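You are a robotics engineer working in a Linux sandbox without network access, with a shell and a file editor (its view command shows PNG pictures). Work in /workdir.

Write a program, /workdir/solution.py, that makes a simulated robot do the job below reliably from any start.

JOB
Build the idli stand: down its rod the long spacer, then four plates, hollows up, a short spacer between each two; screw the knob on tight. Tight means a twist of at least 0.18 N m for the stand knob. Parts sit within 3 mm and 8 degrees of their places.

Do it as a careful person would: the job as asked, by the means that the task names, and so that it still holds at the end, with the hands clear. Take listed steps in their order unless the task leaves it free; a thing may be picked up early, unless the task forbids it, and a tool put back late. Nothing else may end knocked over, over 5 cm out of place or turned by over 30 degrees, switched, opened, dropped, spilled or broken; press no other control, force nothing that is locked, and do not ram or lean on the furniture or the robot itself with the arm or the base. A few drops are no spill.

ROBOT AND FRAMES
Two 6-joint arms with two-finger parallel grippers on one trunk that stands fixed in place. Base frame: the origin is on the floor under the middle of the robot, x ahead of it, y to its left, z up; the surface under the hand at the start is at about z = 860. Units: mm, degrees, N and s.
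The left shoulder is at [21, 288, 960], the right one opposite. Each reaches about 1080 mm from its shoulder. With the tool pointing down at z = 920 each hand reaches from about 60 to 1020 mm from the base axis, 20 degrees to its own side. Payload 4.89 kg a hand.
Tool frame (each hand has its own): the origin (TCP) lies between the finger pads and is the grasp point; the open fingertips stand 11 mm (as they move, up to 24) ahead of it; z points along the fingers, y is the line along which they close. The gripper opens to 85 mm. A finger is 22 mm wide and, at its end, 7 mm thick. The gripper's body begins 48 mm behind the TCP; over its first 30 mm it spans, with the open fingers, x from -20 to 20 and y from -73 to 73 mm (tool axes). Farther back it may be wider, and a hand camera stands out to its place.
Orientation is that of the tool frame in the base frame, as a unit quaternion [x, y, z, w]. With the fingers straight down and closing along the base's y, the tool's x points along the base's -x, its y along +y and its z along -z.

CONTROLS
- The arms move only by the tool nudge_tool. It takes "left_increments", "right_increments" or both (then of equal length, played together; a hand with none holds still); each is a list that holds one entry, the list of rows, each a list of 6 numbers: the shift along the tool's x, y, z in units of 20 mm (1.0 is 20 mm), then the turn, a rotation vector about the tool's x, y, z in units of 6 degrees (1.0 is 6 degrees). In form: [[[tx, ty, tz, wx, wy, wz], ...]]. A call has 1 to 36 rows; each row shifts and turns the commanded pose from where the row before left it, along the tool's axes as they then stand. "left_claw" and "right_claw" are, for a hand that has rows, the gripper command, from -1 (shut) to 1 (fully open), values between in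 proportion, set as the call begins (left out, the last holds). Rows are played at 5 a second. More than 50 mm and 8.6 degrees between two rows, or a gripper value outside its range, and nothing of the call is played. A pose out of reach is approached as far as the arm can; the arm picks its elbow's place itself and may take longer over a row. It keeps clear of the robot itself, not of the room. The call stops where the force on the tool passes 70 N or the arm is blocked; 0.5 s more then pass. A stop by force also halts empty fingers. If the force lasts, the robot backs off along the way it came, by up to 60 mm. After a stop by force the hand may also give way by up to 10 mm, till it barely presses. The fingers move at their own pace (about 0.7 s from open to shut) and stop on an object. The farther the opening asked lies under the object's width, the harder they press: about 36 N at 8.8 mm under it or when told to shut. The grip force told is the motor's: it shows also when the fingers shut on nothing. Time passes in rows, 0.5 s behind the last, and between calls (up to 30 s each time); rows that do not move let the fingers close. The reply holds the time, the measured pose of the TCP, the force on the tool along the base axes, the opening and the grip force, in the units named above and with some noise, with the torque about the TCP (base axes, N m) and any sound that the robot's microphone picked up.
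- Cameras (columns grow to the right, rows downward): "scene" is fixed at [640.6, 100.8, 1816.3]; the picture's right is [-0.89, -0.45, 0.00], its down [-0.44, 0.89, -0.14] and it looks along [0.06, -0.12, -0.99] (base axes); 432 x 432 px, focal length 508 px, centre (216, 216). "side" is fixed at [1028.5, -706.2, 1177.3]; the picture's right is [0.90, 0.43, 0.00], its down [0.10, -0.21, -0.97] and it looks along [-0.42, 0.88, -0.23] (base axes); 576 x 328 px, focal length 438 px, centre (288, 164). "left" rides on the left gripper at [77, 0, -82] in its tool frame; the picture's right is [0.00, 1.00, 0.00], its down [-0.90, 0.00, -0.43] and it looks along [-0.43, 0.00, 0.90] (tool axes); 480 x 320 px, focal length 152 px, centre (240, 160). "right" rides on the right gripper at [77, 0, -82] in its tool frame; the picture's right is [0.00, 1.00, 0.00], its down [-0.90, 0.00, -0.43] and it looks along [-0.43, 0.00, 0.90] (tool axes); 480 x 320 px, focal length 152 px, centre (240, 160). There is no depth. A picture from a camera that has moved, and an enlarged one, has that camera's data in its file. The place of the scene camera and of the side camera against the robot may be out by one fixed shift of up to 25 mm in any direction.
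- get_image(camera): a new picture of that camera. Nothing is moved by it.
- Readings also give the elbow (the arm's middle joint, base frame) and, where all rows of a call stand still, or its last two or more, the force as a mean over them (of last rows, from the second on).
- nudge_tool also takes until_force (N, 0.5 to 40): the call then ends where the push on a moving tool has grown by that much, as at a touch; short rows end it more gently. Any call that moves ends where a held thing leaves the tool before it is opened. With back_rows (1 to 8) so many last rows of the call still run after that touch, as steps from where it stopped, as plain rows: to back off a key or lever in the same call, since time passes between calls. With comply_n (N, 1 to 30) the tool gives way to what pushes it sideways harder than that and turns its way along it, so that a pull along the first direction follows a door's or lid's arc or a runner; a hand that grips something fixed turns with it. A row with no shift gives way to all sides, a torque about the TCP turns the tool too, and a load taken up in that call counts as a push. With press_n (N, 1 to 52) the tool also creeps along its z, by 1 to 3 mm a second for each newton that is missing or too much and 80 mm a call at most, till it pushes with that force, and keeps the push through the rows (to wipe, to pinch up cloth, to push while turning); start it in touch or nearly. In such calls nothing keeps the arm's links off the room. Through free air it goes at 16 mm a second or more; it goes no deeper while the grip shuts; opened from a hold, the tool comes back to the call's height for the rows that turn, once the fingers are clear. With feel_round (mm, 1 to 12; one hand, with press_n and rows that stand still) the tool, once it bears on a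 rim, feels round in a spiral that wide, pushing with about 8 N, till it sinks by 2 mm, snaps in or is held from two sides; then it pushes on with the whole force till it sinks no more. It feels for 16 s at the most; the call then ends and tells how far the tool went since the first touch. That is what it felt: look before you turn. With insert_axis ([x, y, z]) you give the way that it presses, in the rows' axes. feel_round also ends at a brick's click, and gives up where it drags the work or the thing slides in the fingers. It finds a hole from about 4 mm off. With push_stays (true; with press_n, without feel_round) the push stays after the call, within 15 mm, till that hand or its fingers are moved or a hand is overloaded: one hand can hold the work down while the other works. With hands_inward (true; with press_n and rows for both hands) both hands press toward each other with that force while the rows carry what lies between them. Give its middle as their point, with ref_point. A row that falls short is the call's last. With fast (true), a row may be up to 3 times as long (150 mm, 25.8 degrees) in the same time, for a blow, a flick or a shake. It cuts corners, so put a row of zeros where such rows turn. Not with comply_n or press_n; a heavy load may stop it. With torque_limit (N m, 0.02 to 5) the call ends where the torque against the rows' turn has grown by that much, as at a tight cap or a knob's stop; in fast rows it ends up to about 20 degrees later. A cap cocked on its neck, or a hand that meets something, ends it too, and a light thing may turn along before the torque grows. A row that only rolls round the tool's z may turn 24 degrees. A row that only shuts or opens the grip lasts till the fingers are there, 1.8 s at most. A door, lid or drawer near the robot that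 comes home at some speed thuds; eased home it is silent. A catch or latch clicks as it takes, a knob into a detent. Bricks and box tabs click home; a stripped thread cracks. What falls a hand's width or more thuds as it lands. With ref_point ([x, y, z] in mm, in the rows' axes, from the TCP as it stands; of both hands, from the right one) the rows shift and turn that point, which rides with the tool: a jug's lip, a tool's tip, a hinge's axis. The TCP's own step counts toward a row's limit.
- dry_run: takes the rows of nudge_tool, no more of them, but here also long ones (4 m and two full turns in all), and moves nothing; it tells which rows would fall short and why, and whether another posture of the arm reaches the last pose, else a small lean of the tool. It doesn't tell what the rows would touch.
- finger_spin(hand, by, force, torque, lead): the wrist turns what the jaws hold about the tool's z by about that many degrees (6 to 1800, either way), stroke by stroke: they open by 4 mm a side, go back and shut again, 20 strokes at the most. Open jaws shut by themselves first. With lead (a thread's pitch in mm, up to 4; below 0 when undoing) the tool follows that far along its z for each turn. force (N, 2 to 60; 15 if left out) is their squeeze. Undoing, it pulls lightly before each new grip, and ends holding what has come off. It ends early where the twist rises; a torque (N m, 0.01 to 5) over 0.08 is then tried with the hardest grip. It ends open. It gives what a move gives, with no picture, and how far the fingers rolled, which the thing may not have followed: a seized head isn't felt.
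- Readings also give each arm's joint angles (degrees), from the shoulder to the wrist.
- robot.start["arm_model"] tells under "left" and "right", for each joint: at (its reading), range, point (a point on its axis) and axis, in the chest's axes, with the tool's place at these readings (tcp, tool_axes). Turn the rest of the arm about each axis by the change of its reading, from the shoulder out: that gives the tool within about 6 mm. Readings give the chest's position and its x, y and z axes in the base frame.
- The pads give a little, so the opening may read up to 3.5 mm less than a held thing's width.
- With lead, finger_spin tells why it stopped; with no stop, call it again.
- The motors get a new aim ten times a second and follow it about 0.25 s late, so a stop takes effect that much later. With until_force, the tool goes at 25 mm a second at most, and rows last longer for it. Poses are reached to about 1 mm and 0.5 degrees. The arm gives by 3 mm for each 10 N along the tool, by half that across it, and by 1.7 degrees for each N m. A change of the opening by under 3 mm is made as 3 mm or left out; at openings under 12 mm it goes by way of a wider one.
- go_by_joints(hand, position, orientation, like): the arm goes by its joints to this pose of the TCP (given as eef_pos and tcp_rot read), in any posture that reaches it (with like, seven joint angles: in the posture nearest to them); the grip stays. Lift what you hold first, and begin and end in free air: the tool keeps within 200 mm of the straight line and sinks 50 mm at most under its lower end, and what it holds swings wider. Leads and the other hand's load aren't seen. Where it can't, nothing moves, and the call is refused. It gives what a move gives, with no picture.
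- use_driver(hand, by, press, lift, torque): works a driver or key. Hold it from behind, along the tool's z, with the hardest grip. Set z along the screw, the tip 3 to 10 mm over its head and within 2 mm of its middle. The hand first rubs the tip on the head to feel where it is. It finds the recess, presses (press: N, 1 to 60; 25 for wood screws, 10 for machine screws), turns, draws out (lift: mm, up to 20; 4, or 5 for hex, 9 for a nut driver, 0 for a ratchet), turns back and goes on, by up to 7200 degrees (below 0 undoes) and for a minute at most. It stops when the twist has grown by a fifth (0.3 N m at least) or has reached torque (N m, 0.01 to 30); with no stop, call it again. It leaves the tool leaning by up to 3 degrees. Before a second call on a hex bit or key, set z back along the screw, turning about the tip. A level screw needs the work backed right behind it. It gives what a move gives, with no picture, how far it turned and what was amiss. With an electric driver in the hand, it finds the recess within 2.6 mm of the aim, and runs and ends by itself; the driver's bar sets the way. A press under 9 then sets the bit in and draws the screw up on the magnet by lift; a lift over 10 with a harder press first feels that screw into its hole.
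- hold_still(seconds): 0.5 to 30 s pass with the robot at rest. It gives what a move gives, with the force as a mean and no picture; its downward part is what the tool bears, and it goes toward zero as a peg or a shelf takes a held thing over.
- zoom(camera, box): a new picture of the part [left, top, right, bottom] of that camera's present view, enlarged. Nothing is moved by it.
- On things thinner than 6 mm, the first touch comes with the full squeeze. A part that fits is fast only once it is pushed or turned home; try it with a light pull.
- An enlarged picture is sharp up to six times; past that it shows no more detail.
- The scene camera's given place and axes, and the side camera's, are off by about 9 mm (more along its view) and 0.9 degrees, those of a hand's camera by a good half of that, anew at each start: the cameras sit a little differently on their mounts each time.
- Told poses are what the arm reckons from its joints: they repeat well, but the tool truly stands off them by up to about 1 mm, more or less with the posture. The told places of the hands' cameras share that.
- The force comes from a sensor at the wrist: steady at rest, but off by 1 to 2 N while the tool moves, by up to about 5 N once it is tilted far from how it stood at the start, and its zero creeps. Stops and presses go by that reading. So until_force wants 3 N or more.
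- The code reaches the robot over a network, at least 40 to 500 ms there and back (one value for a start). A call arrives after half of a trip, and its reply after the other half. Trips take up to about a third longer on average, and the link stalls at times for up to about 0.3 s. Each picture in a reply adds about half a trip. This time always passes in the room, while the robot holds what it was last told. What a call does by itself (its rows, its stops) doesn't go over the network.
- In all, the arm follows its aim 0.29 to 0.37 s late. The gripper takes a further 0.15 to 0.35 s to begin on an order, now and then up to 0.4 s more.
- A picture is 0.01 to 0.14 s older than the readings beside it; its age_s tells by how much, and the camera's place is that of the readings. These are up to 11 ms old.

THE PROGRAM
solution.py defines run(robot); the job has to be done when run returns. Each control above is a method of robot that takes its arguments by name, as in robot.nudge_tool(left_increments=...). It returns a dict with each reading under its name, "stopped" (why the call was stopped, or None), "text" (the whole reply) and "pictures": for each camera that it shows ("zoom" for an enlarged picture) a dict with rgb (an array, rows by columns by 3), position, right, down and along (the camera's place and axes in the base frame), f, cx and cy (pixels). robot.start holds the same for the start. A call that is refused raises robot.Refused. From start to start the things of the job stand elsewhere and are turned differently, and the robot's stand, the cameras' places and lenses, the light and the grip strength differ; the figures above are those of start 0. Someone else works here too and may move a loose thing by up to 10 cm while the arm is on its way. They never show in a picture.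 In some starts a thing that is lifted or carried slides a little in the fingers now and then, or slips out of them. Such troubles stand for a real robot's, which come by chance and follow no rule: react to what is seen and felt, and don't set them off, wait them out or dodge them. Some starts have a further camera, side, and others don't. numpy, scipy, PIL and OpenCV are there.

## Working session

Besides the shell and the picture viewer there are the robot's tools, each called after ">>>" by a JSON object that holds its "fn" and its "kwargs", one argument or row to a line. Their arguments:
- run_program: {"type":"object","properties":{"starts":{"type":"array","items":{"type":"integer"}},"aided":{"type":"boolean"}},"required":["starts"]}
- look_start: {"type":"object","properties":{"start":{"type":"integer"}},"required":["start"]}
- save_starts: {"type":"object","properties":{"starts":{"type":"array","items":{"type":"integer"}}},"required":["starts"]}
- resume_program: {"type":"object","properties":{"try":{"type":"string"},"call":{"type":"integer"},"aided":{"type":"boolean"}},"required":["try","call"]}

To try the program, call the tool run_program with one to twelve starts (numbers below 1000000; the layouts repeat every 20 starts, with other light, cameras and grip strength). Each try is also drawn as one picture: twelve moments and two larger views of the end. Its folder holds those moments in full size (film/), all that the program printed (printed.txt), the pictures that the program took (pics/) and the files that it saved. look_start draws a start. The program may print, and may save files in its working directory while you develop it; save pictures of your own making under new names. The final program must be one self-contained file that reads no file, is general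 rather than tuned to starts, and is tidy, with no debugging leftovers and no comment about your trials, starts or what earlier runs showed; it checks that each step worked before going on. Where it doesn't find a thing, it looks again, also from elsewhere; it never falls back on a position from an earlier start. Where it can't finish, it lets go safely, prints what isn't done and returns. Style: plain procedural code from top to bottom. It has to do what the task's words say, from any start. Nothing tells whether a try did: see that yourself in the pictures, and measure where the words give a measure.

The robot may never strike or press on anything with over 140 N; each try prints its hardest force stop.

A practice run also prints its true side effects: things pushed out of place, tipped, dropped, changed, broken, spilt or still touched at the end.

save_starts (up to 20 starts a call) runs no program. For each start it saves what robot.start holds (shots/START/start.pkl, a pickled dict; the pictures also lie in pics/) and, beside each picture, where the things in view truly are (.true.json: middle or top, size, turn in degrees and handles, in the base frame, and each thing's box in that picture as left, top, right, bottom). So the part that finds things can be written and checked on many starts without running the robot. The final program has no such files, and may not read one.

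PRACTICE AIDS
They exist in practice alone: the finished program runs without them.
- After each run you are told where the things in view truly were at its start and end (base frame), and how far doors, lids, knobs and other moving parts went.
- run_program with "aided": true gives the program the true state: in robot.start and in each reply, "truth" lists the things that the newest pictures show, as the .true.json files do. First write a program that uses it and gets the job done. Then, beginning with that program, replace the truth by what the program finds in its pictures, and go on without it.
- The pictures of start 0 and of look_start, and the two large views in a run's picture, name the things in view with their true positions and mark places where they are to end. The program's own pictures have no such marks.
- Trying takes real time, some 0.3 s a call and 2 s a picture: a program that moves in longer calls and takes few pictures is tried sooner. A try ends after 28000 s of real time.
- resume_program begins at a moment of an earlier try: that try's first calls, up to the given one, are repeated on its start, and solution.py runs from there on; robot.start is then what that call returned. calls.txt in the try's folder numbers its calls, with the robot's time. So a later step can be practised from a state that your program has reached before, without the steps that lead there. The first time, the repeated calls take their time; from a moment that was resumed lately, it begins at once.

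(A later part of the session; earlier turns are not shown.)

View /workdir/v/scenes.png

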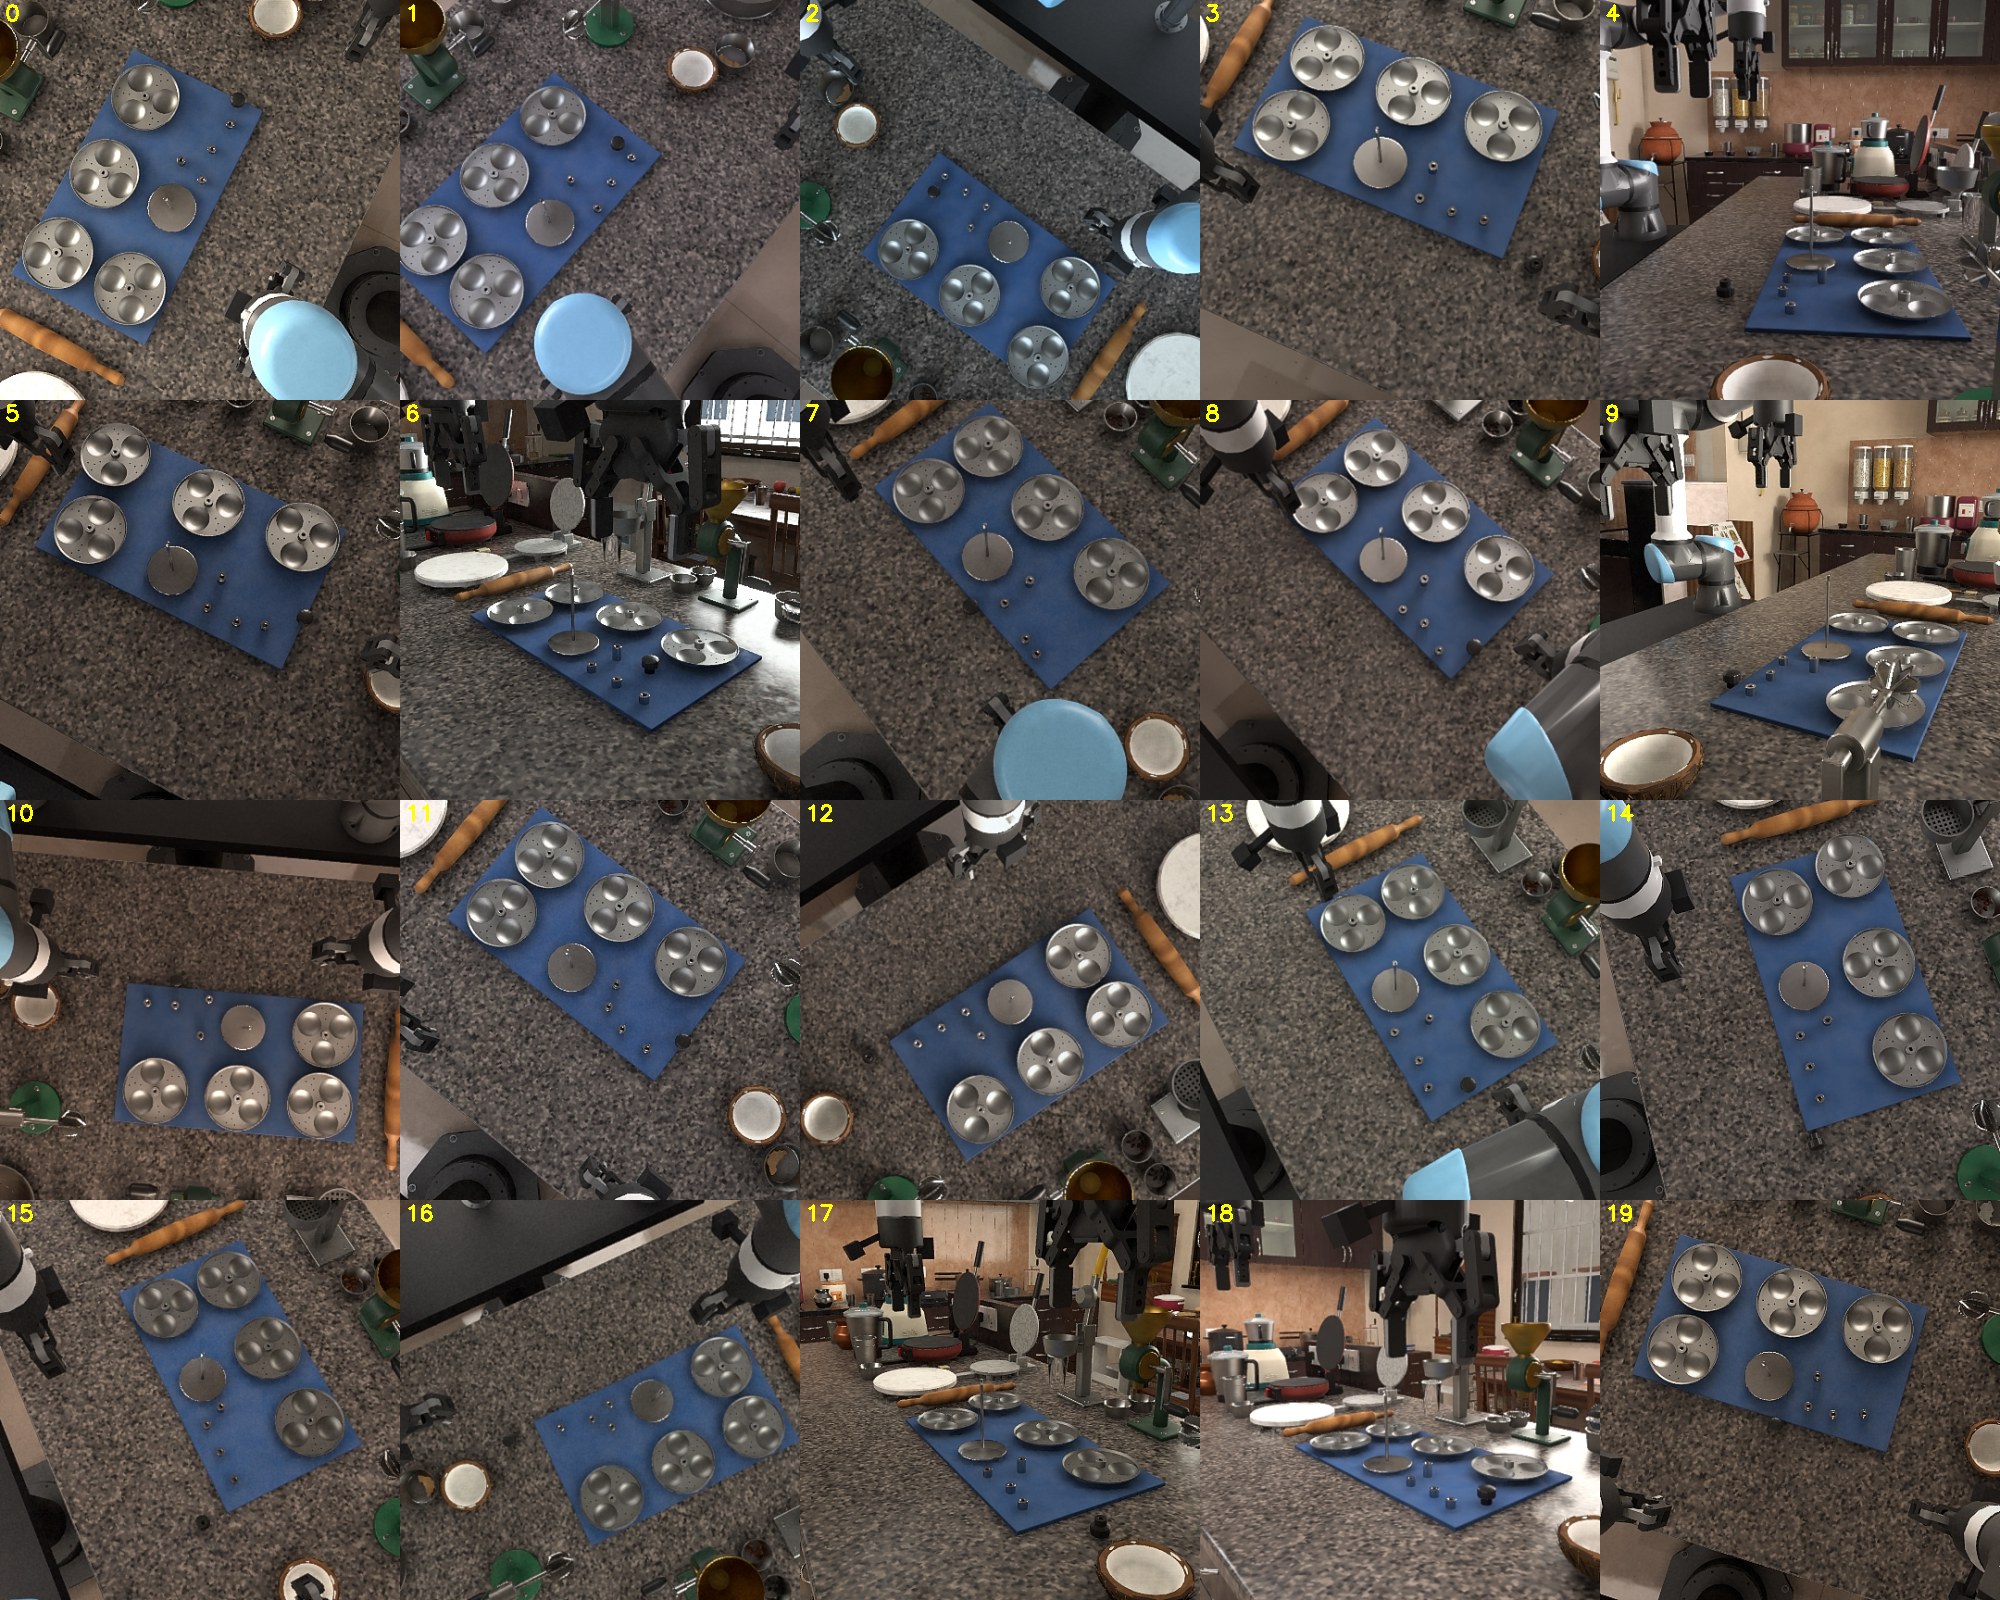

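```bash
cd /workdir; cat > summ.py <<'E'
import pickle,json,glob,sys
import numpy as np
for i in map(int,sys.argv[1:]):
    s=pickle.load(open(f'shots/{i}/start.pkl','rb'))
    T={}
    for f in glob.glob(f'shots/{i}/pics/*.true.json'):
        for t in json.load(open(f))['things']:
            T[(t['name'],tuple(t['centre']))]=t
    b=[t for t in T.values() if t['name']=='blue parts board'][0]
    c=np.array(b['centre'])
    out=f"{i} board{c[:2].astype(int).tolist()} y{b['yaw']} z{b['foot_top_z']} cams{len(s['pictures'])} "
    for k in sorted(T):
        t=T[k]
        n={'idli plate':'P','idli stand foot':'F','long spacer':'L','short spacer':'s','stand knob':'K'}.get(t['name'])
        if n:
            d=(np.array(t['centre'])-c)[:2].astype(int).tolist()
            out+=f"{n}{d[0]},{d[1]}"+(f"(T{t['tilt']})" if t['tilt'] else '')+(f" yaw{t['yaw']} {t['foot_top_z']} {t['size']}" if n=='K' else '')+' '
    print(out)
E
python3 summ.py $(seq 0 19)
```

```text
0 board[825, 50] y-90.0 z[860.0, 868.0] cams4 P-75,175 P75,-175 P75,0 P82,179 F-75,0 L-50,-90 s-103,-76 s-102,-202 s-93,-140 K-95,-251 yaw51.0 [868.0, 896.0] [29.0, 29.0, 28.0] 
1 board[825, 50] y-90.0 z[860.0, 868.0] cams4 P-75,175 P75,-175 P75,0 P75,175 F-75,0 L-50,-90 s-127,-82 s-113,-142 s-110,-210 K-70,-212 yaw169.0 [868.0, 896.0] [29.0, 29.0, 28.0] 
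2 board[725, 0] y-90.0 z[860.0, 868.0] cams4 P-75,175 P75,-175 P75,0 P94,205 F-75,0 L-50,-90 s-110,-210 s-110,-150 s-110,-90 K-66,-208 yaw-4.0 [868.0, 896.0] [29.0, 29.0, 28.0] 
3 board[775, 100] y-90.0 z[860.0, 868.0] cams4 P-75,175 P75,-175 P75,0 P75,175 F-75,0 L-50,-90 s-110,-150 s-110,-90 s-102,-206 K-139,-311(T180) yaw166.0 [860.0, 888.0] [29.0, 29.0, 28.0] 
4 board[675, 0] y-90.0 z[860.0, 868.0] cams4 P-75,175 P75,-175 P75,0 P75,175 F-75,0 L-50,-90 s-110,-150 s-110,-90 s-92,-210 K-206,-142(T180) yaw166.0 [860.0, 888.0] [29.0, 29.0, 28.0] 
5 board[675, 200] y-90.0 z[860.0, 868.0] cams4 P-75,175 P75,0 P85,210 P93,-189 F-75,0 L-50,-90 s-110,-150 s-110,-90 s-93,-199 K-49,-257 yaw119.0 [868.0, 896.0] [29.0, 29.0, 28.0] 
6 board[775, 100] y-90.0 z[860.0, 868.0] cams4 P-75,175 P75,-175 P75,0 P75,175 F-75,0 L-50,-90 s-110,-210 s-110,-150 s-110,-90 K-39,-158 yaw-92.0 [868.0, 896.0] [29.0, 29.0, 28.0] 
7 board[775, 100] y-90.0 z[860.0, 868.0] cams4 P-75,175 P75,-175 P75,0 P75,175 F-75,0 L-50,-90 s-128,-197 s-125,-164 s-110,-90 K-161,-55 yaw67.0 [860.0, 888.0] [29.0, 29.0, 28.0] 
8 board[725, 50] y-90.0 z[860.0, 868.0] cams4 P-75,175 P75,-175 P75,0 P75,175 F-75,0 L-50,-90 s-128,-207 s-121,-102 s-110,-150 K-78,-249 yaw-42.0 [868.0, 896.0] [29.0, 29.0, 28.0] 
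9 board[675, 50] y-90.0 z[860.0, 868.0] cams4 P-75,175 P75,-175 P75,0 P75,175 F-75,0 L-60,-88 s-123,-84 s-110,-210 s-110,-150 K-161,-187 yaw8.0 [860.0, 888.0] [29.0, 29.0, 28.0] 
10 board[675, 150] y-90.0 z[860.0, 868.0] cams4 P-75,175 P75,-175 P75,0 P75,175 F-75,0 L-50,-90 s-129,-78 s-110,-210 s-110,-150 K-165,-152 yaw44.0 [860.0, 888.0] [29.0, 29.0, 28.0] 
11 board[825, 100] y-90.0 z[860.0, 868.0] cams4 P-75,175 P75,-175 P75,0 P75,175 F-75,0 L-50,-90 s-110,-210 s-110,-150 s-92,-104 K-58,-255 yaw76.0 [868.0, 896.0] [29.0, 29.0, 28.0] 
12 board[725, 0] y-90.0 z[860.0, 868.0] cams4 P-75,175 P75,-175 P75,0 P75,175 F-75,0 L-50,-90 s-110,-210 s-110,-150 s-110,-90 K-144,-309(T180) yaw57.0 [860.0, 888.0] [29.0, 29.0, 28.0] 
13 board[675, 0] y-90.0 z[860.0, 868.0] cams4 P-75,175 P75,-175 P75,0 P75,175 F-75,0 L-50,-90 s-122,-203 s-122,-77 s-110,-150 K-56,-238 yaw-151.0 [868.0, 896.0] [29.0, 29.0, 28.0] 
14 board[775, 150] y-90.0 z[860.0, 868.0] cams4 P-75,175 P75,-175 P75,0 P85,206 F-75,0 L-54,-79 s-110,-210 s-110,-150 s-110,-90 K-140,-281(T67) yaw-177.0 [853.0, 894.0] [29.0, 29.0, 28.0] Traceback (most recent call last):
  File "/workdir/summ.py", line 9, in <module>
    b=[t for t in T.values() if t['name']=='blue parts board'][0]
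      ~~~~~~~~~~~~~~~~~~~~~~~~~~~~~~~~~~~~~~~~~~~~~~~~~~~~~~~~^^^
IndexError: list index out of range
```

```bash
cd /workdir; sed -i "s/    b=\[t for t in T.values() if t\['name'\]=='blue parts board'\]\[0\]/    bb=[t for t in T.values() if t['name']=='blue parts board']\n    b=bb[0] if bb else dict(centre=np.array([t for t in T.values() if t['name']=='idli stand foot'][0]['centre'])+[75,0,0],yaw=None,foot_top_z=None)/" summ.py; python3 summ.py $(seq 15 19)
```

```text
15 board[675, 0] yNone zNone cams4 P-75,175 P75,-175 P75,0 P75,175 F-75,0 L-70,-72 s-110,-210 s-110,-150 s-110,-90 K-201,-255(T180) yaw-30.0 [860.0, 888.0] [29.0, 29.0, 28.0] 
16 board[675, 150] y-90.0 z[860.0, 868.0] cams4 P-75,175 P75,-175 P75,0 P75,175 F-75,0 L-62,-108 s-110,-210 s-110,-90 s-97,-139 K-133,-324 yaw-38.0 [860.0, 888.0] [29.0, 29.0, 28.0] 
17 board[725, 100] y-90.0 z[860.0, 868.0] cams4 P-75,175 P75,-175 P75,0 P78,231 F-75,0 L-49,-105 s-110,-210 s-110,-90 s-102,-158 K-43,-315(T180) yaw-60.0 [860.0, 888.0] [29.0, 29.0, 28.0] 
18 board[825, 200] yNone zNone cams4 P-75,175 P75,-175 P75,0 P75,175 F-75,0 L-50,-90 s-110,-210 s-101,-163 s-100,-102 K-58,-236 yaw37.0 [868.0, 896.0] [29.0, 29.0, 28.0] 
19 board[775, 0] yNone zNone cams4 P-75,175 P75,-175 P75,0 P75,175 F-75,0 L-50,-90 s-111,-140 s-110,-90 s-92,-196 K-163,-39 yaw130.0 [860.0, 888.0] [29.0, 29.0, 28.0] 
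```

>>> {"fn": "save_starts", "kwargs": {
  "starts": [20,21,22,23,24,25,26,27,28,29,30,31,32,33,34,35,36,37,38,39]
}}

```text
shots/20: start.pkl, pics/000_scene.true.json, pics/000_right.true.json, pics/000_left.true.json, pics/000_side.true.json
shots/21: start.pkl, pics/000_scene.true.json, pics/000_right.true.json, pics/000_left.true.json, pics/000_side.true.json
shots/22: start.pkl, pics/000_scene.true.json, pics/000_right.true.json, pics/000_left.true.json, pics/000_side.true.json
shots/23: start.pkl, pics/000_scene.true.json, pics/000_right.true.json, pics/000_left.true.json, pics/000_side.true.json
shots/24: start.pkl, pics/000_scene.true.json, pics/000_right.true.json, pics/000_left.true.json, pics/000_side.true.json
shots/25: start.pkl, pics/000_scene.true.json, pics/000_right.true.json, pics/000_left.true.json, pics/000_side.true.json
shots/26: start.pkl, pics/000_scene.true.json, pics/000_right.true.json, pics/000_left.true.json, pics/000_side.true.json
shots/27: start.pkl, pics/000_scene.true.json, pics/000_right.true.json, pics/000_left.true.json, pics/000_side.true.json
shots/28: start.pkl, pics/000_scene.true.json, pics/000_right.true.json, pics/000_left.true.json, pics/000_side.true.json
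shots/29: start.pkl, pics/000_scene.true.json, pics/000_right.true.json, pics/000_left.true.json, pics/000_side.true.json
shots/30: start.pkl, pics/000_scene.true.json, pics/000_right.true.json, pics/000_left.true.json, pics/000_side.true.json
shots/31: start.pkl, pics/000_scene.true.json, pics/000_right.true.json, pics/000_left.true.json, pics/000_side.true.json
shots/32: start.pkl, pics/000_scene.true.json, pics/000_right.true.json, pics/000_left.true.json, pics/000_side.true.json
shots/33: start.pkl, pics/000_scene.true.json, pics/000_right.true.json, pics/000_left.true.json, pics/000_side.true.json
shots/34: start.pkl, pics/000_scene.true.json, pics/000_right.true.json, pics/000_left.true.json, pics/000_side.true.json
shots/35: start.pkl, pics/000_scene.true.json, pics/000_right.true.json, pics/000_left.true.json, pics/000_side.true.json
shots/36: start.pkl, pics/000_scene.true.json, pics/000_right.true.json, pics/000_left.true.json, pics/000_side.true.json
shots/37: start.pkl, pics/000_scene.true.json, pics/000_right.true.json, pics/000_left.true.json, pics/000_side.true.json
shots/38: start.pkl, pics/000_scene.true.json, pics/000_right.true.json, pics/000_left.true.json, pics/000_side.true.json
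shots/39: start.pkl, pics/000_scene.true.json, pics/000_right.true.json, pics/000_left.true.json, pics/000_side.true.json
```

```bash
cd /workdir; python3 summ.py 20 21 22 23 24 34 | cut -c1-220; python3 -c "
import pickle
for i in range(20,40):
    s=pickle.load(open(f'shots/{i}/start.pkl','rb'))
    print(i,[round(v) for v in s['left_eef_pos']],[round(v) for v in s['right_eef_pos']],{c:(p['f'],list(p['position'].round().astype(int).tolist())) for c,p in s['pictures'].items() if c in('scene','side')}, s['pictures']['left']['f'])
"
```

```text
20 [380, 78, 1220] [474, -299, 1194] {'scene': (570.9, [564, -70, 1849]), 'side': (424.7, [928, 754, 1216])} 152.0
21 [518, 213, 1121] [553, -374, 1183] {'scene': (541.2, [774, -322, 1815]), 'side': (447.8, [927, -764, 1347])} 152.0
22 [536, 164, 1142] [477, -294, 1121] {'scene': (546.9, [607, -328, 1789]), 'side': (450.5, [717, -784, 1234])} 152.0
23 [546, 235, 1120] [441, -176, 1222] {'scene': (462.2, [771, -5, 1839]), 'side': (422.0, [282, -574, 1299])} 152.0
24 [383, 65, 1212] [623, -422, 1144] {'scene': (578.3, [471, -171, 1840]), 'side': (450.6, [233, -727, 1366])} 152.0
25 [526, 351, 1218] [545, -132, 1112] {'scene': (575.6, [347, 84, 1807]), 'side': (450.6, [750, -580, 1232])} 152.0
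26 [574, 176, 1148] [523, -200, 1157] {'scene': (502.5, [700, -110, 1827]), 'side': (429.8, [1004, -636, 1177])} 152.0
27 [516, 218, 1144] [539, -255, 1174] {'scene': (542.5, [565, -99, 1817]), 'side': (450.6, [92, 570, 1188])} 152.0
28 [452, 143, 1219] [484, -353, 1199] {'scene': (508.8, [538, -69, 1849]), 'side': (450.6, [648, -800, 1232])} 152.0
29 [464, 99, 1152] [547, -248, 1125] {'scene': (553.2, [545, -155, 1832]), 'side': (401.6, [787, -674, 1364])} 152.0
30 [499, 256, 1204] [461, -113, 1208] {'scene': (490.4, [772, 236, 1838]), 'side': (402.5, [1058, -482, 1217])} 152.0
31 [522, 205, 1200] [492, -269, 1188] {'scene': (521.9, [699, -108, 1870]), 'side': (450.6, [378, -659, 1314])} 152.0
32 [457, 126, 1206] [498, -326, 1115] {'scene': (517.8, [2, -489, 1171]), 'side': (450.6, [1223, 397, 1346])} 152.0
33 [382, 67, 1217] [484, -416, 1217] {'scene': (525.1, [487, -346, 1803]), 'side': (450.6, [858, -813, 1186])} 152.0
34 [510, 233, 1210] [536, -165, 1172] {'scene': (482.7, [754, -41, 1828]), 'side': (450.6, [233, 713, 1371])} 152.0
35 [470, 61, 1162] [534, -315, 1118] {'scene': (500.7, [50, -549, 1314]), 'side': (449.0, [1115, 499, 1314])} 152.0
36 [504, 244, 1156] [501, -252, 1116] {'scene': (525.0, [536, 208, 1833]), 'side': (421.3, [580, -664, 1315])} 152.0
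37 [543, 137, 1140] [517, -216, 1147] {'scene': (471.5, [859, -644, 1286]), 'side': (405.5, [697, 845, 1286])} 152.0
38 [500, 254, 1204] [464, -104, 1181] {'scene': (578.3, [489, 84, 1835]), 'side': (415.5, [881, -559, 1381])} 152.0
39 [459, 122, 1216] [488, -275, 1200] {'scene': (520.4, [729, -55, 1855]), 'side': (450.6, [666, -753, 1349])} 152.0Traceback (most recent call last):
  File "/workdir/summ.py", line 10, in <module>
    b=bb[0] if bb else dict(centre=np.array([t for t in T.values() if t['name']=='idli stand foot'][0]['centre'])+[75,0,0],yaw=None,foot_top_z=None)
                                            ~~~~~~~~~~~~~~~~~~~~~~~~~~~~~~~~~~~~~~~~~~~~~~~~~~~~~~~^^^
IndexError: list index out of range
```

```bash
cd /workdir; cat > summ.py <<'E'
import pickle,json,glob,sys
import numpy as np
for i in map(int,sys.argv[1:]):
    T={}
    for f in glob.glob(f'shots/{i}/pics/*.true.json'):
        for t in json.load(open(f))['things']:
            T[(t['name'],tuple(t['centre']))]=t
    out=f"{i} "
    for k in sorted(T):
        t=T[k]
        n={'blue parts board':'B','idli plate':'P','idli stand foot':'F','long spacer':'L','short spacer':'s','stand knob':'K'}.get(t['name'])
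        if n:
            d=np.array(t['centre'])[:2].astype(int).tolist()
            out+=f"{n}{d[0]},{d[1]}"+(f"(T{t['tilt']})" if t['tilt'] else '')+(f" yaw{t['yaw']}" if n=='K' else '')+' '
    print(out)
E
python3 summ.py 0 20 1 21 3 23 14 34; cat shots/20/pics/000_scene.true.json | head -c 600
```

```text
0 B825,50 P750,225 P900,-125 P900,50 P907,229 F750,50 L775,-40 s722,-26 s723,-152 s732,-90 K730,-201 yaw51.0 
20 P750,225 P900,-125 P900,50 P907,229 L775,-40 s722,-26 s723,-152 s732,-90 K730,-201 yaw51.0 
1 B825,50 P750,225 P900,-125 P900,50 P900,225 F750,50 L775,-40 s698,-32 s712,-92 s715,-160 K755,-162 yaw169.0 
21 B825,50 P750,225 P900,-125 P900,50 P900,225 F750,50 L775,-40 s698,-32 s712,-92 s715,-160 K755,-162 yaw170.0 
3 B775,100 P700,275 P850,-75 P850,100 P850,275 F700,100 L725,10 s665,-50 s665,10 s673,-106 K636,-211(T180) yaw166.0 
23 B775,100 P700,275 P850,-75 P850,100 P850,275 F700,100 L725,10 s665,-50 s665,10 s673,-106 K636,-211(T180) yaw166.0 
14 B775,150 P700,325 P850,-25 P850,150 P860,356 F700,150 L721,71 s665,-60 s665,0 s665,60 K635,-131(T67) yaw-177.0 
34 B775,150 P700,325 P850,-25 P850,150 P860,356 F700,150 L721,71 s665,-60 s665,0 s665,60 K635,-131(T67) yaw-177.0 
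{"time_s": 0.0, "things": [{"name": "long spacer", "centre": [775.0, -40.0, 881.0], "size": [16.0, 16.0, 26.0], "yaw": -90.0, "tilt": 0, "foot_top_z": [868.0, 894.0], "box": [231, 172, 241, 184]}, {"name": "idli plate", "centre": [750.0, 225.0, 880.0], "size": [138.0, 135.0, 24.0], "yaw": -90.0, "tilt": 0, "foot_top_z": [868.0, 892.0], "box": [44, 104, 124, 182]}, {"name": "short spacer", "centre": [732.0, -90.0, 875.0], "size": [16.0, 16.0, 14.0], "yaw": -52.0, "tilt": 0, "foot_top_z": [868.0, 882.0], "box": [250, 206, 260, 216]}, {"name": "idli plate", "centre": [907.0, 229.0, 880.0], "size"
```

```bash
cd /workdir; cat > lib0.py <<'E'
import numpy as np, cv2, pickle
from scipy.spatial.transform import Rotation as Rot
DOWN = np.array([[-1.,0,0],[0,1,0],[0,0,-1]])
S = {}
def rz(a): return Rot.from_euler('z',a,degrees=True).as_matrix()
def rx(a): return Rot.from_euler('x',a,degrees=True).as_matrix()
def ry(a): return Rot.from_euler('y',a,degrees=True).as_matrix()
def note(r):
    S['r']=r
    return r
def pose(h):
    r=S['r']; return np.array(r[h+'_eef_pos'],float), Rot.from_quat(r[h+'_tcp_rot']).as_matrix()
def rows_to(p0,R0,p1,R1,step=40,turn=8):
    rv=Rot.from_matrix(R0.T@R1).as_rotvec()
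    n=max(1,int(np.ceil(max(np.linalg.norm(p1-p0)/step,np.degrees(np.linalg.norm(rv))/turn))))
    rows=[]
    for i in range(n):
        R=R0@Rot.from_rotvec(rv*i/n).as_matrix()
        rows.append(list(R.T@(p1-p0)/n/20)+list(np.degrees(rv)/n/6))
    return [[float(v) for v in r] for r in rows]
def goto(robot,h,p,R=None,claw=None,step=40,turn=8,settle=1,**kw):
    p0,R0=pose(h)
    if R is None: R=R0
    rows=rows_to(p0,R0,np.array(p,float),R,step,turn)+[[0.]*6]*settle
    for i in range(0,len(rows),36):
        a={h+'_increments':[rows[i:i+36]]}
        if claw is not None: a[h+'_claw']=claw
        r=note(robot.nudge_tool(**a,**kw))
        if r['stopped']: break
    return r
def project(pic,P):
    d=np.array(P,float)-pic['position']
    z=d@pic['along']
    return np.stack([pic['cx']+pic['f']*(d@pic['right'])/z,pic['cy']+pic['f']*(d@pic['down'])/z],-1)
def truth(r,name): return [t for t in r['truth'] if t['name']==name]
E
cat > e1.py <<'E'
def run(robot):
    r=note(robot.start)
    print([ (t['name'],t['centre']) for t in r['truth']])
    T=r['truth']
    K=np.array(truth(r,'stand knob')[0]['centre'])
    F=np.array(truth(r,'idli stand foot')[0]['centre'])
    L=np.array(truth(r,'long spacer')[0]['centre'])
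    P=min((np.array(t['centre']) for t in truth(r,'idli plate')),key=lambda c:c[1])
    def zoomat(cam,X,w):
        pic=robot.get_image(camera=cam)['pictures'][cam]
        u,v=project(pic,X); d=np.linalg.norm(X-pic['position']); s=w*pic['f']/d
        H,W=pic['rgb'].shape[:2]
        box=[int(max(0,u-s*.75)),int(max(0,v-s/2)),int(min(W,u+s*.75)),int(min(H,v+s/2))]
        z=robot.zoom(camera=cam,box=box)
        print(box,{k:(v.shape if k=='rgb' else v) for k,v in z['pictures']['zoom'].items()}, z['clock'])
    zoomat('side',K,60); zoomat('side',P,120); zoomat('side',F,200);zoomat('side',F+[0,0,65],40)
    r=goto(robot,'right',K+[10,0,70],DOWN)
    print(r['text']); print(r.keys(), list(r['pictures']))
    zoomat('right',K,60)
    r=goto(robot,'right',K+[-60,0,100],ry(-45)@DOWN)
    zoomat('right',K,60)
    r=goto(robot,'right',L+[-10,-50,90],DOWN)
    zoomat('right',L,60)
    r=goto(robot,'right',L+[-10,-50,200],DOWN)
    r=goto(robot,'right',P+[0,0,200],DOWN)
    r=goto(robot,'right',P+[0,0,70],DOWN)
    zoomat('right',P,150);zoomat('right',P,50)
    r=goto(robot,'right',P+[0,0,220],DOWN)
    r=goto(robot,'right',F+[0,0,130],DOWN)
    zoomat('right',F+[0,0,65],50)
    zoomat('right',F+[0,0,-65],150)
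    print(r['text'])
E
cat lib0.py e1.py > solution.py
```

```text
(no output)
```

>>> {"fn": "run_program", "kwargs": {
  "starts": [14,3],
  "aided": true
}}

```text
start 14: the program crashed; ended at 1 s after 2 calls; force stops 0; side effects: none; picture: runs/003_start14/film.png
truly, at the start (base frame, mm): long spacer middle [721.0, 71.0, 881.0], turned -171.0 degrees; idli plate middle [700.0, 325.0, 880.0], turned -90.0 degrees; short spacer middle [665.0, 0.0, 875.0], turned -90.0 degrees; idli plate middle [860.0, 356.0, 880.0], turned 10.0 degrees; short spacer middle [665.0, -60.0, 875.0], turned -90.0 degrees; idli plate middle [850.0, 150.0, 880.0], turned -40.0 degrees; short spacer middle [665.0, 60.0, 875.0], turned -90.0 degrees; idli plate middle [850.0, -25.0, 880.0], turned -15.0 degrees; stand knob middle [635.0, -131.0, 874.0], turned -177.0 degrees; idli stand foot middle [700.0, 150.0, 944.0], turned -90.0 degrees; coconut half middle [690.0, -290.0, 885.0], turned -90.0 degrees; peanut meal bowl middle [650.0, -390.0, 879.0], turned -90.0 degrees; blue parts board middle [775.0, 150.0, 864.0], turned -90.0 degrees
truly, at the end (base frame, mm): long spacer middle [721.0, 71.0, 881.0], turned -171.0 degrees; idli plate middle [700.0, 325.0, 880.0], turned -90.0 degrees; short spacer middle [665.0, 0.0, 875.0], turned -90.0 degrees; idli plate middle [860.0, 356.0, 880.0], turned 10.0 degrees; short spacer middle [665.0, -60.0, 875.0], turned -90.0 degrees; idli plate middle [850.0, 150.0, 880.0], turned -40.0 degrees; short spacer middle [665.0, 60.0, 875.0], turned -90.0 degrees; idli plate middle [850.0, -25.0, 880.0], turned -15.0 degrees; stand knob middle [635.0, -131.0, 874.0], turned -177.0 degrees; idli stand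 foot middle [700.0, 150.0, 944.0], turned -90.0 degrees; coconut half middle [690.0, -290.0, 885.0], turned -90.0 degrees; peanut meal bowl middle [650.0, -390.0, 879.0], turned -90.0 degrees; blue parts board middle [775.0, 150.0, 864.0], turned -90.0 degrees
[('long spacer', [721.0, 71.0, 881.0]), ('idli plate', [700.0, 325.0, 880.0]), ('short spacer', [665.0, 0.0, 875.0]), ('idli plate', [860.0, 356.0, 880.0]), ('short spacer', [665.0, -60.0, 875.0]), ('idli plate', [850.0, 150.0, 880.0]), ('short spacer', [665.0, 60.0, 875.0]), ('idli plate', [850.0, -25.0, 880.0]), ('stand knob', [635.0, -131.0, 874.0]), ('idli stand foot', [700.0, 150.0, 944.0]), ('coconut half', [690.0, -290.0, 885.0]), ('peanut meal bowl', [650.0, -390.0, 879.0]), ('blue parts board', [775.0, 150.0, 864.0])]
Traceback (most recent call last):
  File "solution.py", line 51, in run
    zoomat('side',K,60); zoomat('side',P,120); zoomat('side',F,200);zoomat('side',F+[0,0,65],40)
    ~~~~~~^^^^^^^^^^^^^
  File "solution.py", line 50, in zoomat
    print(box,{k:(v.shape if k=='rgb' else v) for k,v in z['pictures']['zoom'].items()}, z['clock'])
                                                                                         ~^^^^^^^^^
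KeyError: 'clock'

start 3: the program crashed; ended at 0 s after 2 calls; force stops 0; side effects: none; picture: runs/003_start3/film.png
truly, at the start (base frame, mm): long spacer middle [725.0, 10.0, 881.0], turned -90.0 degrees; idli plate middle [700.0, 275.0, 880.0], turned -90.0 degrees; short spacer middle [665.0, -50.0, 875.0], turned -90.0 degrees; idli plate middle [850.0, 275.0, 880.0], turned -65.0 degrees; short spacer middle [673.0, -106.0, 875.0], turned -63.0 degrees; idli plate middle [850.0, 100.0, 880.0], turned -40.0 degrees; short spacer middle [665.0, 10.0, 875.0], turned -90.0 degrees; idli plate middle [850.0, -75.0, 880.0], turned -15.0 degrees; stand knob middle [636.0, -211.0, 874.0], turned 166.0 degrees; idli stand foot middle [700.0, 100.0, 944.0], turned -90.0 degrees; coconut half middle [690.0, -340.0, 885.0], turned -90.0 degrees; blue parts board middle [775.0, 100.0, 864.0], turned -90.0 degrees; peanut meal bowl middle [650.0, -440.0, 879.0], turned -90.0 degrees; rolling pin middle [800.0, 435.0, 879.0], turned -90.0 degrees
truly, at the end (base frame, mm): long spacer middle [725.0, 10.0, 881.0], turned -90.0 degrees; idli plate middle [700.0, 275.0, 880.0], turned -90.0 degrees; short spacer middle [665.0, -50.0, 875.0], turned -90.0 degrees; idli plate middle [850.0, 275.0, 880.0], turned -65.0 degrees; short spacer middle [673.0, -106.0, 875.0], turned -63.0 degrees; idli plate middle [850.0, 100.0, 880.0], turned -40.0 degrees; short spacer middle [665.0, 10.0, 875.0], turned -90.0 degrees; idli plate middle [850.0, -75.0, 880.0], turned -15.0 degrees; stand knob middle [636.0, -211.0, 874.0], turned 166.0 degrees; idli stand foot middle [700.0, 100.0, 944.0], turned -90.0 degrees; coconut half middle [690.0, -340.0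, 885.0], turned -90.0 degrees; blue parts board middle [775.0, 100.0, 864.0], turned -90.0 degrees; peanut meal bowl middle [650.0, -440.0, 879.0], turned -90.0 degrees; rolling pin middle [800.0, 435.0, 879.0], turned -90.0 degrees
[('long spacer', [725.0, 10.0, 881.0]), ('idli plate', [700.0, 275.0, 880.0]), ('short spacer', [665.0, -50.0, 875.0]), ('idli plate', [850.0, 275.0, 880.0]), ('short spacer', [673.0, -106.0, 875.0]), ('idli plate', [850.0, 100.0, 880.0]), ('short spacer', [665.0, 10.0, 875.0]), ('idli plate', [850.0, -75.0, 880.0]), ('stand knob', [636.0, -211.0, 874.0]), ('idli stand foot', [700.0, 100.0, 944.0]), ('coconut half', [690.0, -340.0, 885.0]), ('blue parts board', [775.0, 100.0, 864.0]), ('peanut meal bowl', [650.0, -440.0, 879.0]), ('rolling pin', [800.0, 435.0, 879.0])]
Traceback (most recent call last):
  File "solution.py", line 51, in run
    zoomat('side',K,60); zoomat('side',P,120); zoomat('side',F,200);zoomat('side',F+[0,0,65],40)
    ~~~~~~^^^^^^^^^^^^^
  File "solution.py", line 50, in zoomat
    print(box,{k:(v.shape if k=='rgb' else v) for k,v in z['pictures']['zoom'].items()}, z['clock'])
                                                                                         ~^^^^^^^^^
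KeyError: 'clock'
```

```bash
cd /workdir; sed -i "s/, z\['clock'\])/, list(z), z['text'])/" e1.py; cat lib0.py e1.py > solution.py
```

```text
(no output)
```

>>> {"fn": "run_program", "kwargs": {
  "starts": [14],
  "aided": true
}}

```text
start 14: the program ran to its end; ended at 22 s after 30 calls; force stops 0; side effects: none; picture: runs/004_start14/film.png
truly, at the start (base frame, mm): long spacer middle [721.0, 71.0, 881.0], turned -171.0 degrees; idli plate middle [700.0, 325.0, 880.0], turned -90.0 degrees; short spacer middle [665.0, 0.0, 875.0], turned -90.0 degrees; idli plate middle [860.0, 356.0, 880.0], turned 10.0 degrees; short spacer middle [665.0, -60.0, 875.0], turned -90.0 degrees; idli plate middle [850.0, 150.0, 880.0], turned -40.0 degrees; short spacer middle [665.0, 60.0, 875.0], turned -90.0 degrees; idli plate middle [850.0, -25.0, 880.0], turned -15.0 degrees; stand knob middle [635.0, -131.0, 874.0], turned -177.0 degrees; idli stand foot middle [700.0, 150.0, 944.0], turned -90.0 degrees; coconut half middle [690.0, -290.0, 885.0], turned -90.0 degrees; peanut meal bowl middle [650.0, -390.0, 879.0], turned -90.0 degrees; blue parts board middle [775.0, 150.0, 864.0], turned -90.0 degrees
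truly, at the end (base frame, mm): long spacer middle [721.0, 71.0, 881.0], turned -171.0 degrees; idli plate middle [700.0, 325.0, 880.0], turned -90.0 degrees; short spacer middle [665.0, 0.0, 875.0], turned -90.0 degrees; idli plate middle [860.0, 356.0, 880.0], turned 10.0 degrees; short spacer middle [665.0, -60.0, 875.0], turned -90.0 degrees; idli plate middle [850.0, 150.0, 880.0], turned -40.0 degrees; short spacer middle [665.0, 60.0, 875.0], turned -90.0 degrees; idli plate middle [850.0, -25.0, 880.0], turned -15.0 degrees; stand knob middle [635.0, -131.0, 874.0], turned -177.0 degrees; idli stand foot middle [700.0, 150.0, 944.0], turned -90.0 degrees; blue parts board middle [775.0, 150.0, 864.0], turned -90.0 degrees; coffee mill crank middle [1030.0, -10.0, 974.0], turned to 0.0 degrees (shut 0.0, open 360.0); coconut scraper crank middle [910.0, -227.0, 970.0], turned to 0.0 degrees (shut 0.0, open 360.0); rolling pin middle [800.0, 485.0, 879.0], turned -90.0 degrees; bowl of roasted peanuts middle [1090.0, 200.0, 875.0], turned -90.0 degrees; coconut half middle [690.0, -290.0, 885.0], turned -90.0 degrees
truly, parts that move: coconut scraper crank turns from 0 (shut) to 360 (open) degrees: 0 at the start, 0 to 0 on the way, 0 at the end; coffee mill crank turns from 0 (shut) to 360 (open) degrees: 0 at the start, 0 to 0 on the way, 0 at the end
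'right': array([0.003 , 1.    , 0.0017]), 'down': array([ 0.9026, -0.0034,  0.4305]), 'along': array([ 4.305e-01,  3.000e-04, -9.026e-01]), 'f': 366.7, 'cx': 238.8, 'cy': 152.8, 'age_s': 0.025, 'rgb': (320, 480, 3)} ['stopped', 'text', '2.41 times; it has an f, cx and cy of its own', 'truth', 'pictures'] 2.41 times; it has an f, cx and cy of its own
[208, 141, 274, 185] {'position': array([ 772.4,  -26.4, 1033.5]), 'right': array([0.003 , 1.    , 0.0017]), 'down': array([ 0.9026, -0.0035,  0.4305]), 'along': array([ 4.305e-01,  3.000e-04, -9.026e-01]), 'f': 1105.8, 'cx': 232.7, 'cy': 138.2, 'age_s': 0.025, 'rgb': (320, 480, 3)} ['stopped', 'text', '7.27 times; it has an f, cx and cy of its own', 'truth', 'pictures'] 7.27 times; it has an f, cx and cy of its own
[238, 122, 318, 175] {'position': array([ 649.2,  114.1, 1138.6]), 'right': array([-0.0051,  1.    ,  0.001 ]), 'down': array([0.9021, 0.0041, 0.4315]), 'along': array([ 0.4315,  0.0032, -0.9021]), 'f': 912.3, 'cx': 12.0, 'cy': 229.0, 'age_s': 0.03, 'rgb': (320, 480, 3)} ['stopped', 'text', '6.00 times; it has an f, cx and cy of its own', 'truth', 'pictures'] 6.00 times; it has an f, cx and cy of its own
[196, 78, 325, 163] {'position': array([ 649.3,  114. , 1138.7]), 'right': array([-0.0051,  1.    ,  0.001 ]), 'down': array([0.9021, 0.0041, 0.4316]), 'along': array([ 0.4316,  0.0032, -0.9021]), 'f': 565.7, 'cx': 163.7, 'cy': 307.0, 'age_s': 0.047, 'rgb': (320, 480, 3)} ['stopped', 'text', '3.72 times; it has an f, cx and cy of its own', 'truth', 'pictures'] 3.72 times; it has an f, cx and cy of its own
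clock: 21.2
left_eef_pos: [524.9, 196.4, 1197.5]
left_tcp_rot: [0.0, 1.0, 0.0, 0.0]
left_force: [0.3, 0.2, -0.3]
left_wrist_torque: [-0.02, 0.03, 0.0]
left_opening: 85.1
left_finger_force: 0.0
left_joint angles: [10.6, 1.4, 0.0, 80.6, 82.0, 90.0, 10.6]
left_elbow: [69.0, 410.9, 1385.1]
right_eef_pos: [726.2, 115.9, 1056.9]
right_tcp_rot: [-0.003, 1.0, 0.0, 0.003]
right_force: [0.5, -0.1, 0.2]
right_wrist_torque: [0.02, 0.08, 0.01]
right_opening: 85.1
right_finger_force: 0.0
right_joint angles: [29.8, 64.2, 0.0, 2.7, 67.2, 90.1, 29.5]
right_elbow: [389.0, -223.9, 1145.0]
right hand out of reach, approached as far as the arm can: row 6 (row 6: joint 3 at its end (1 is at the shoulder); short by 12.0 mm and 0.0 degrees)
right joints allow a turn about the tool's z of: [140.0, -200.0]
chest position: [0.0, 0.1, 959.9]
chest axes: [[1.0, 0.0001, 0.0001], [-0.0001, 1.0, -0.0001], [-0.0001, 0.0001, 1.0]]
```

```bash
cd /workdir; ls runs/004_start14 runs/004_start14/pics | tr '\n' ' '; cat runs/004_start14/calls.txt | cut -c1-200; head -c 3500 runs/004_start14/printed.txt | tail -c 1500; cat > mont.py <<'E'
import sys,cv2,numpy as np,os
out=sys.argv[1]; cols=int(sys.argv[2]); fs=sys.argv[3:]
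W,H=int(os.environ.get('W',480)),int(os.environ.get('H',320))
ims=[]
for f in fs:
    im=cv2.imread(f); s=min(W/im.shape[1],H/im.shape[0])
    im=cv2.resize(im,None,fx=s,fy=s,interpolation=cv2.INTER_AREA if s<1 else cv2.INTER_CUBIC)
    c=np.zeros((H,W,3),np.uint8); c[:im.shape[0],:im.shape[1]]=im[:H,:W]
    cv2.putText(c,os.path.basename(f)[:-4],(3,14),0,0.45,(0,255,255),1); ims.append(c)
while len(ims)%cols: ims.append(np.zeros((H,W,3),np.uint8))
cv2.imwrite(out,np.vstack([np.hstack(ims[i:i+cols]) for i in range(0,len(ims),cols)]))
E
python3 mont.py v/m.png 4 runs/004_start14/pics/*zoom*.png
```

```text
runs/004_start14: calls.txt film film.png pics printed.txt solution.py  runs/004_start14/pics: 000_left.json 000_left.png 000_right.json 000_right.png 000_scene.json 000_scene.png 000_side.json 000_side.png 001_side.json 001_side.png 002_zoom.json 002_zoom.png 003_side.json 003_side.png 004_zoom.json 004_zoom.png 005_side.json 005_side.png 006_zoom.json 006_zoom.png 007_side.json 007_side.png 008_zoom.json 008_zoom.png 011_right.json 011_right.png 012_zoom.json 012_zoom.png 014_right.json 014_right.png 015_zoom.json 015_zoom.png 018_right.json 018_right.png 019_zoom.json 019_zoom.png 024_right.json 024_right.png 025_zoom.json 025_zoom.png 026_right.json 026_right.png 027_zoom.json 027_zoom.png 030_right.json 030_right.png 031_zoom.json 031_zoom.png 033_right.json 033_right.png 034_zoom.json 034_zoom.png 1 0.1 s get_image
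2 0.5 s zoom
3 0.8 s get_image
4 1.2 s zoom
5 1.5 s get_image
6 1.9 s zoom
7 2.2 s get_image
8 2.5 s zoom
9 5.3 s nudge_tool
10 5.5 s get_image
11 5.8 s zoom
12 8.2 s nudge_tool
13 8.5 s get_image
14 8.8 s zoom
15 11.1 s nudge_tool
16 11.3 s get_image
17 11.6 s zoom
18 13.3 s nudge_tool
19 14.8 s nudge_tool
20 16.6 s nudge_tool
21 16.8 s get_image
22 17.1 s zoom
23 17.4 s get_image
24 17.8 s zoom
25 19.1 s nudge_tool
26 21.2 s nudge_tool
27 21.4 s get_image
28 21.7 s zoom
29 22.0 s get_image
30 22.3 s zoom
13.1, 'age_s': 0.082, 'rgb': (328, 576, 3)} ['stopped', 'text', '14.91 times; it has an f, cx and cy of its own', 'truth', 'pictures'] 14.91 times; it has an f, cx and cy of its own
clock: 5.3
left_eef_pos: [525.0, 196.2, 1197.6]
left_tcp_rot: [0.0, 1.0, 0.0, 0.0]
left_force: [-0.1, 0.1, 0.0]
left_wrist_torque: [-0.02, -0.03, -0.01]
left_opening: 85.1
left_finger_force: 0.0
left_joint angles: [10.7, 1.4, 0.0, 80.6, 82.0, 90.0, 10.6]
left_elbow: [69.0, 410.9, 1385.1]
right_eef_pos: [644.5, -131.2, 943.8]
right_tcp_rot: [0.0, 1.0, 0.0, 0.0]
right_force: [0.0, -0.4, 0.1]
right_wrist_torque: [0.06, -0.01, 0.02]
right_opening: 85.1
right_finger_force: 0.1
right_joint angles: [14.4, 25.0, 0.0, 88.9, 114.0, 90.0, 14.5]
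right_elbow: [233.2, -368.0, 1344.9]
right joints allow a turn about the tool's z of: [160.0, -190.0]
chest position: [0.1, 0.0, 959.9]
chest axes: [[1.0, 0.0001, 0.0001], [-0.0001, 1.0, 0.0], [-0.0001, 0.0, 1.0]]
dict_keys(['stopped', 'text', 'clock', 'left_eef_pos', 'left_tcp_rot', 'left_force', 'left_wrist_torque', 'left_opening', 'left_finger_force', 'left_joint angles', 'left_elbow', 'right_eef_pos', 'right_tcp_rot', 'right_force', 'right_wrist_torque', 'right_opening', 'right_finger_force', 'right_joint angles', 'right_elbow', "right joints allow a turn about the tool's z of", 'chest position', 'chest axes', 'truth', 'pictures']) []
[200, 128, 282, 183] {'position': array([ 567.8, -132.3, 1025.9]), 'right': array([ 1.2e-03,  1.0e+00, -3.0e-04]), 'down': array([ 
```

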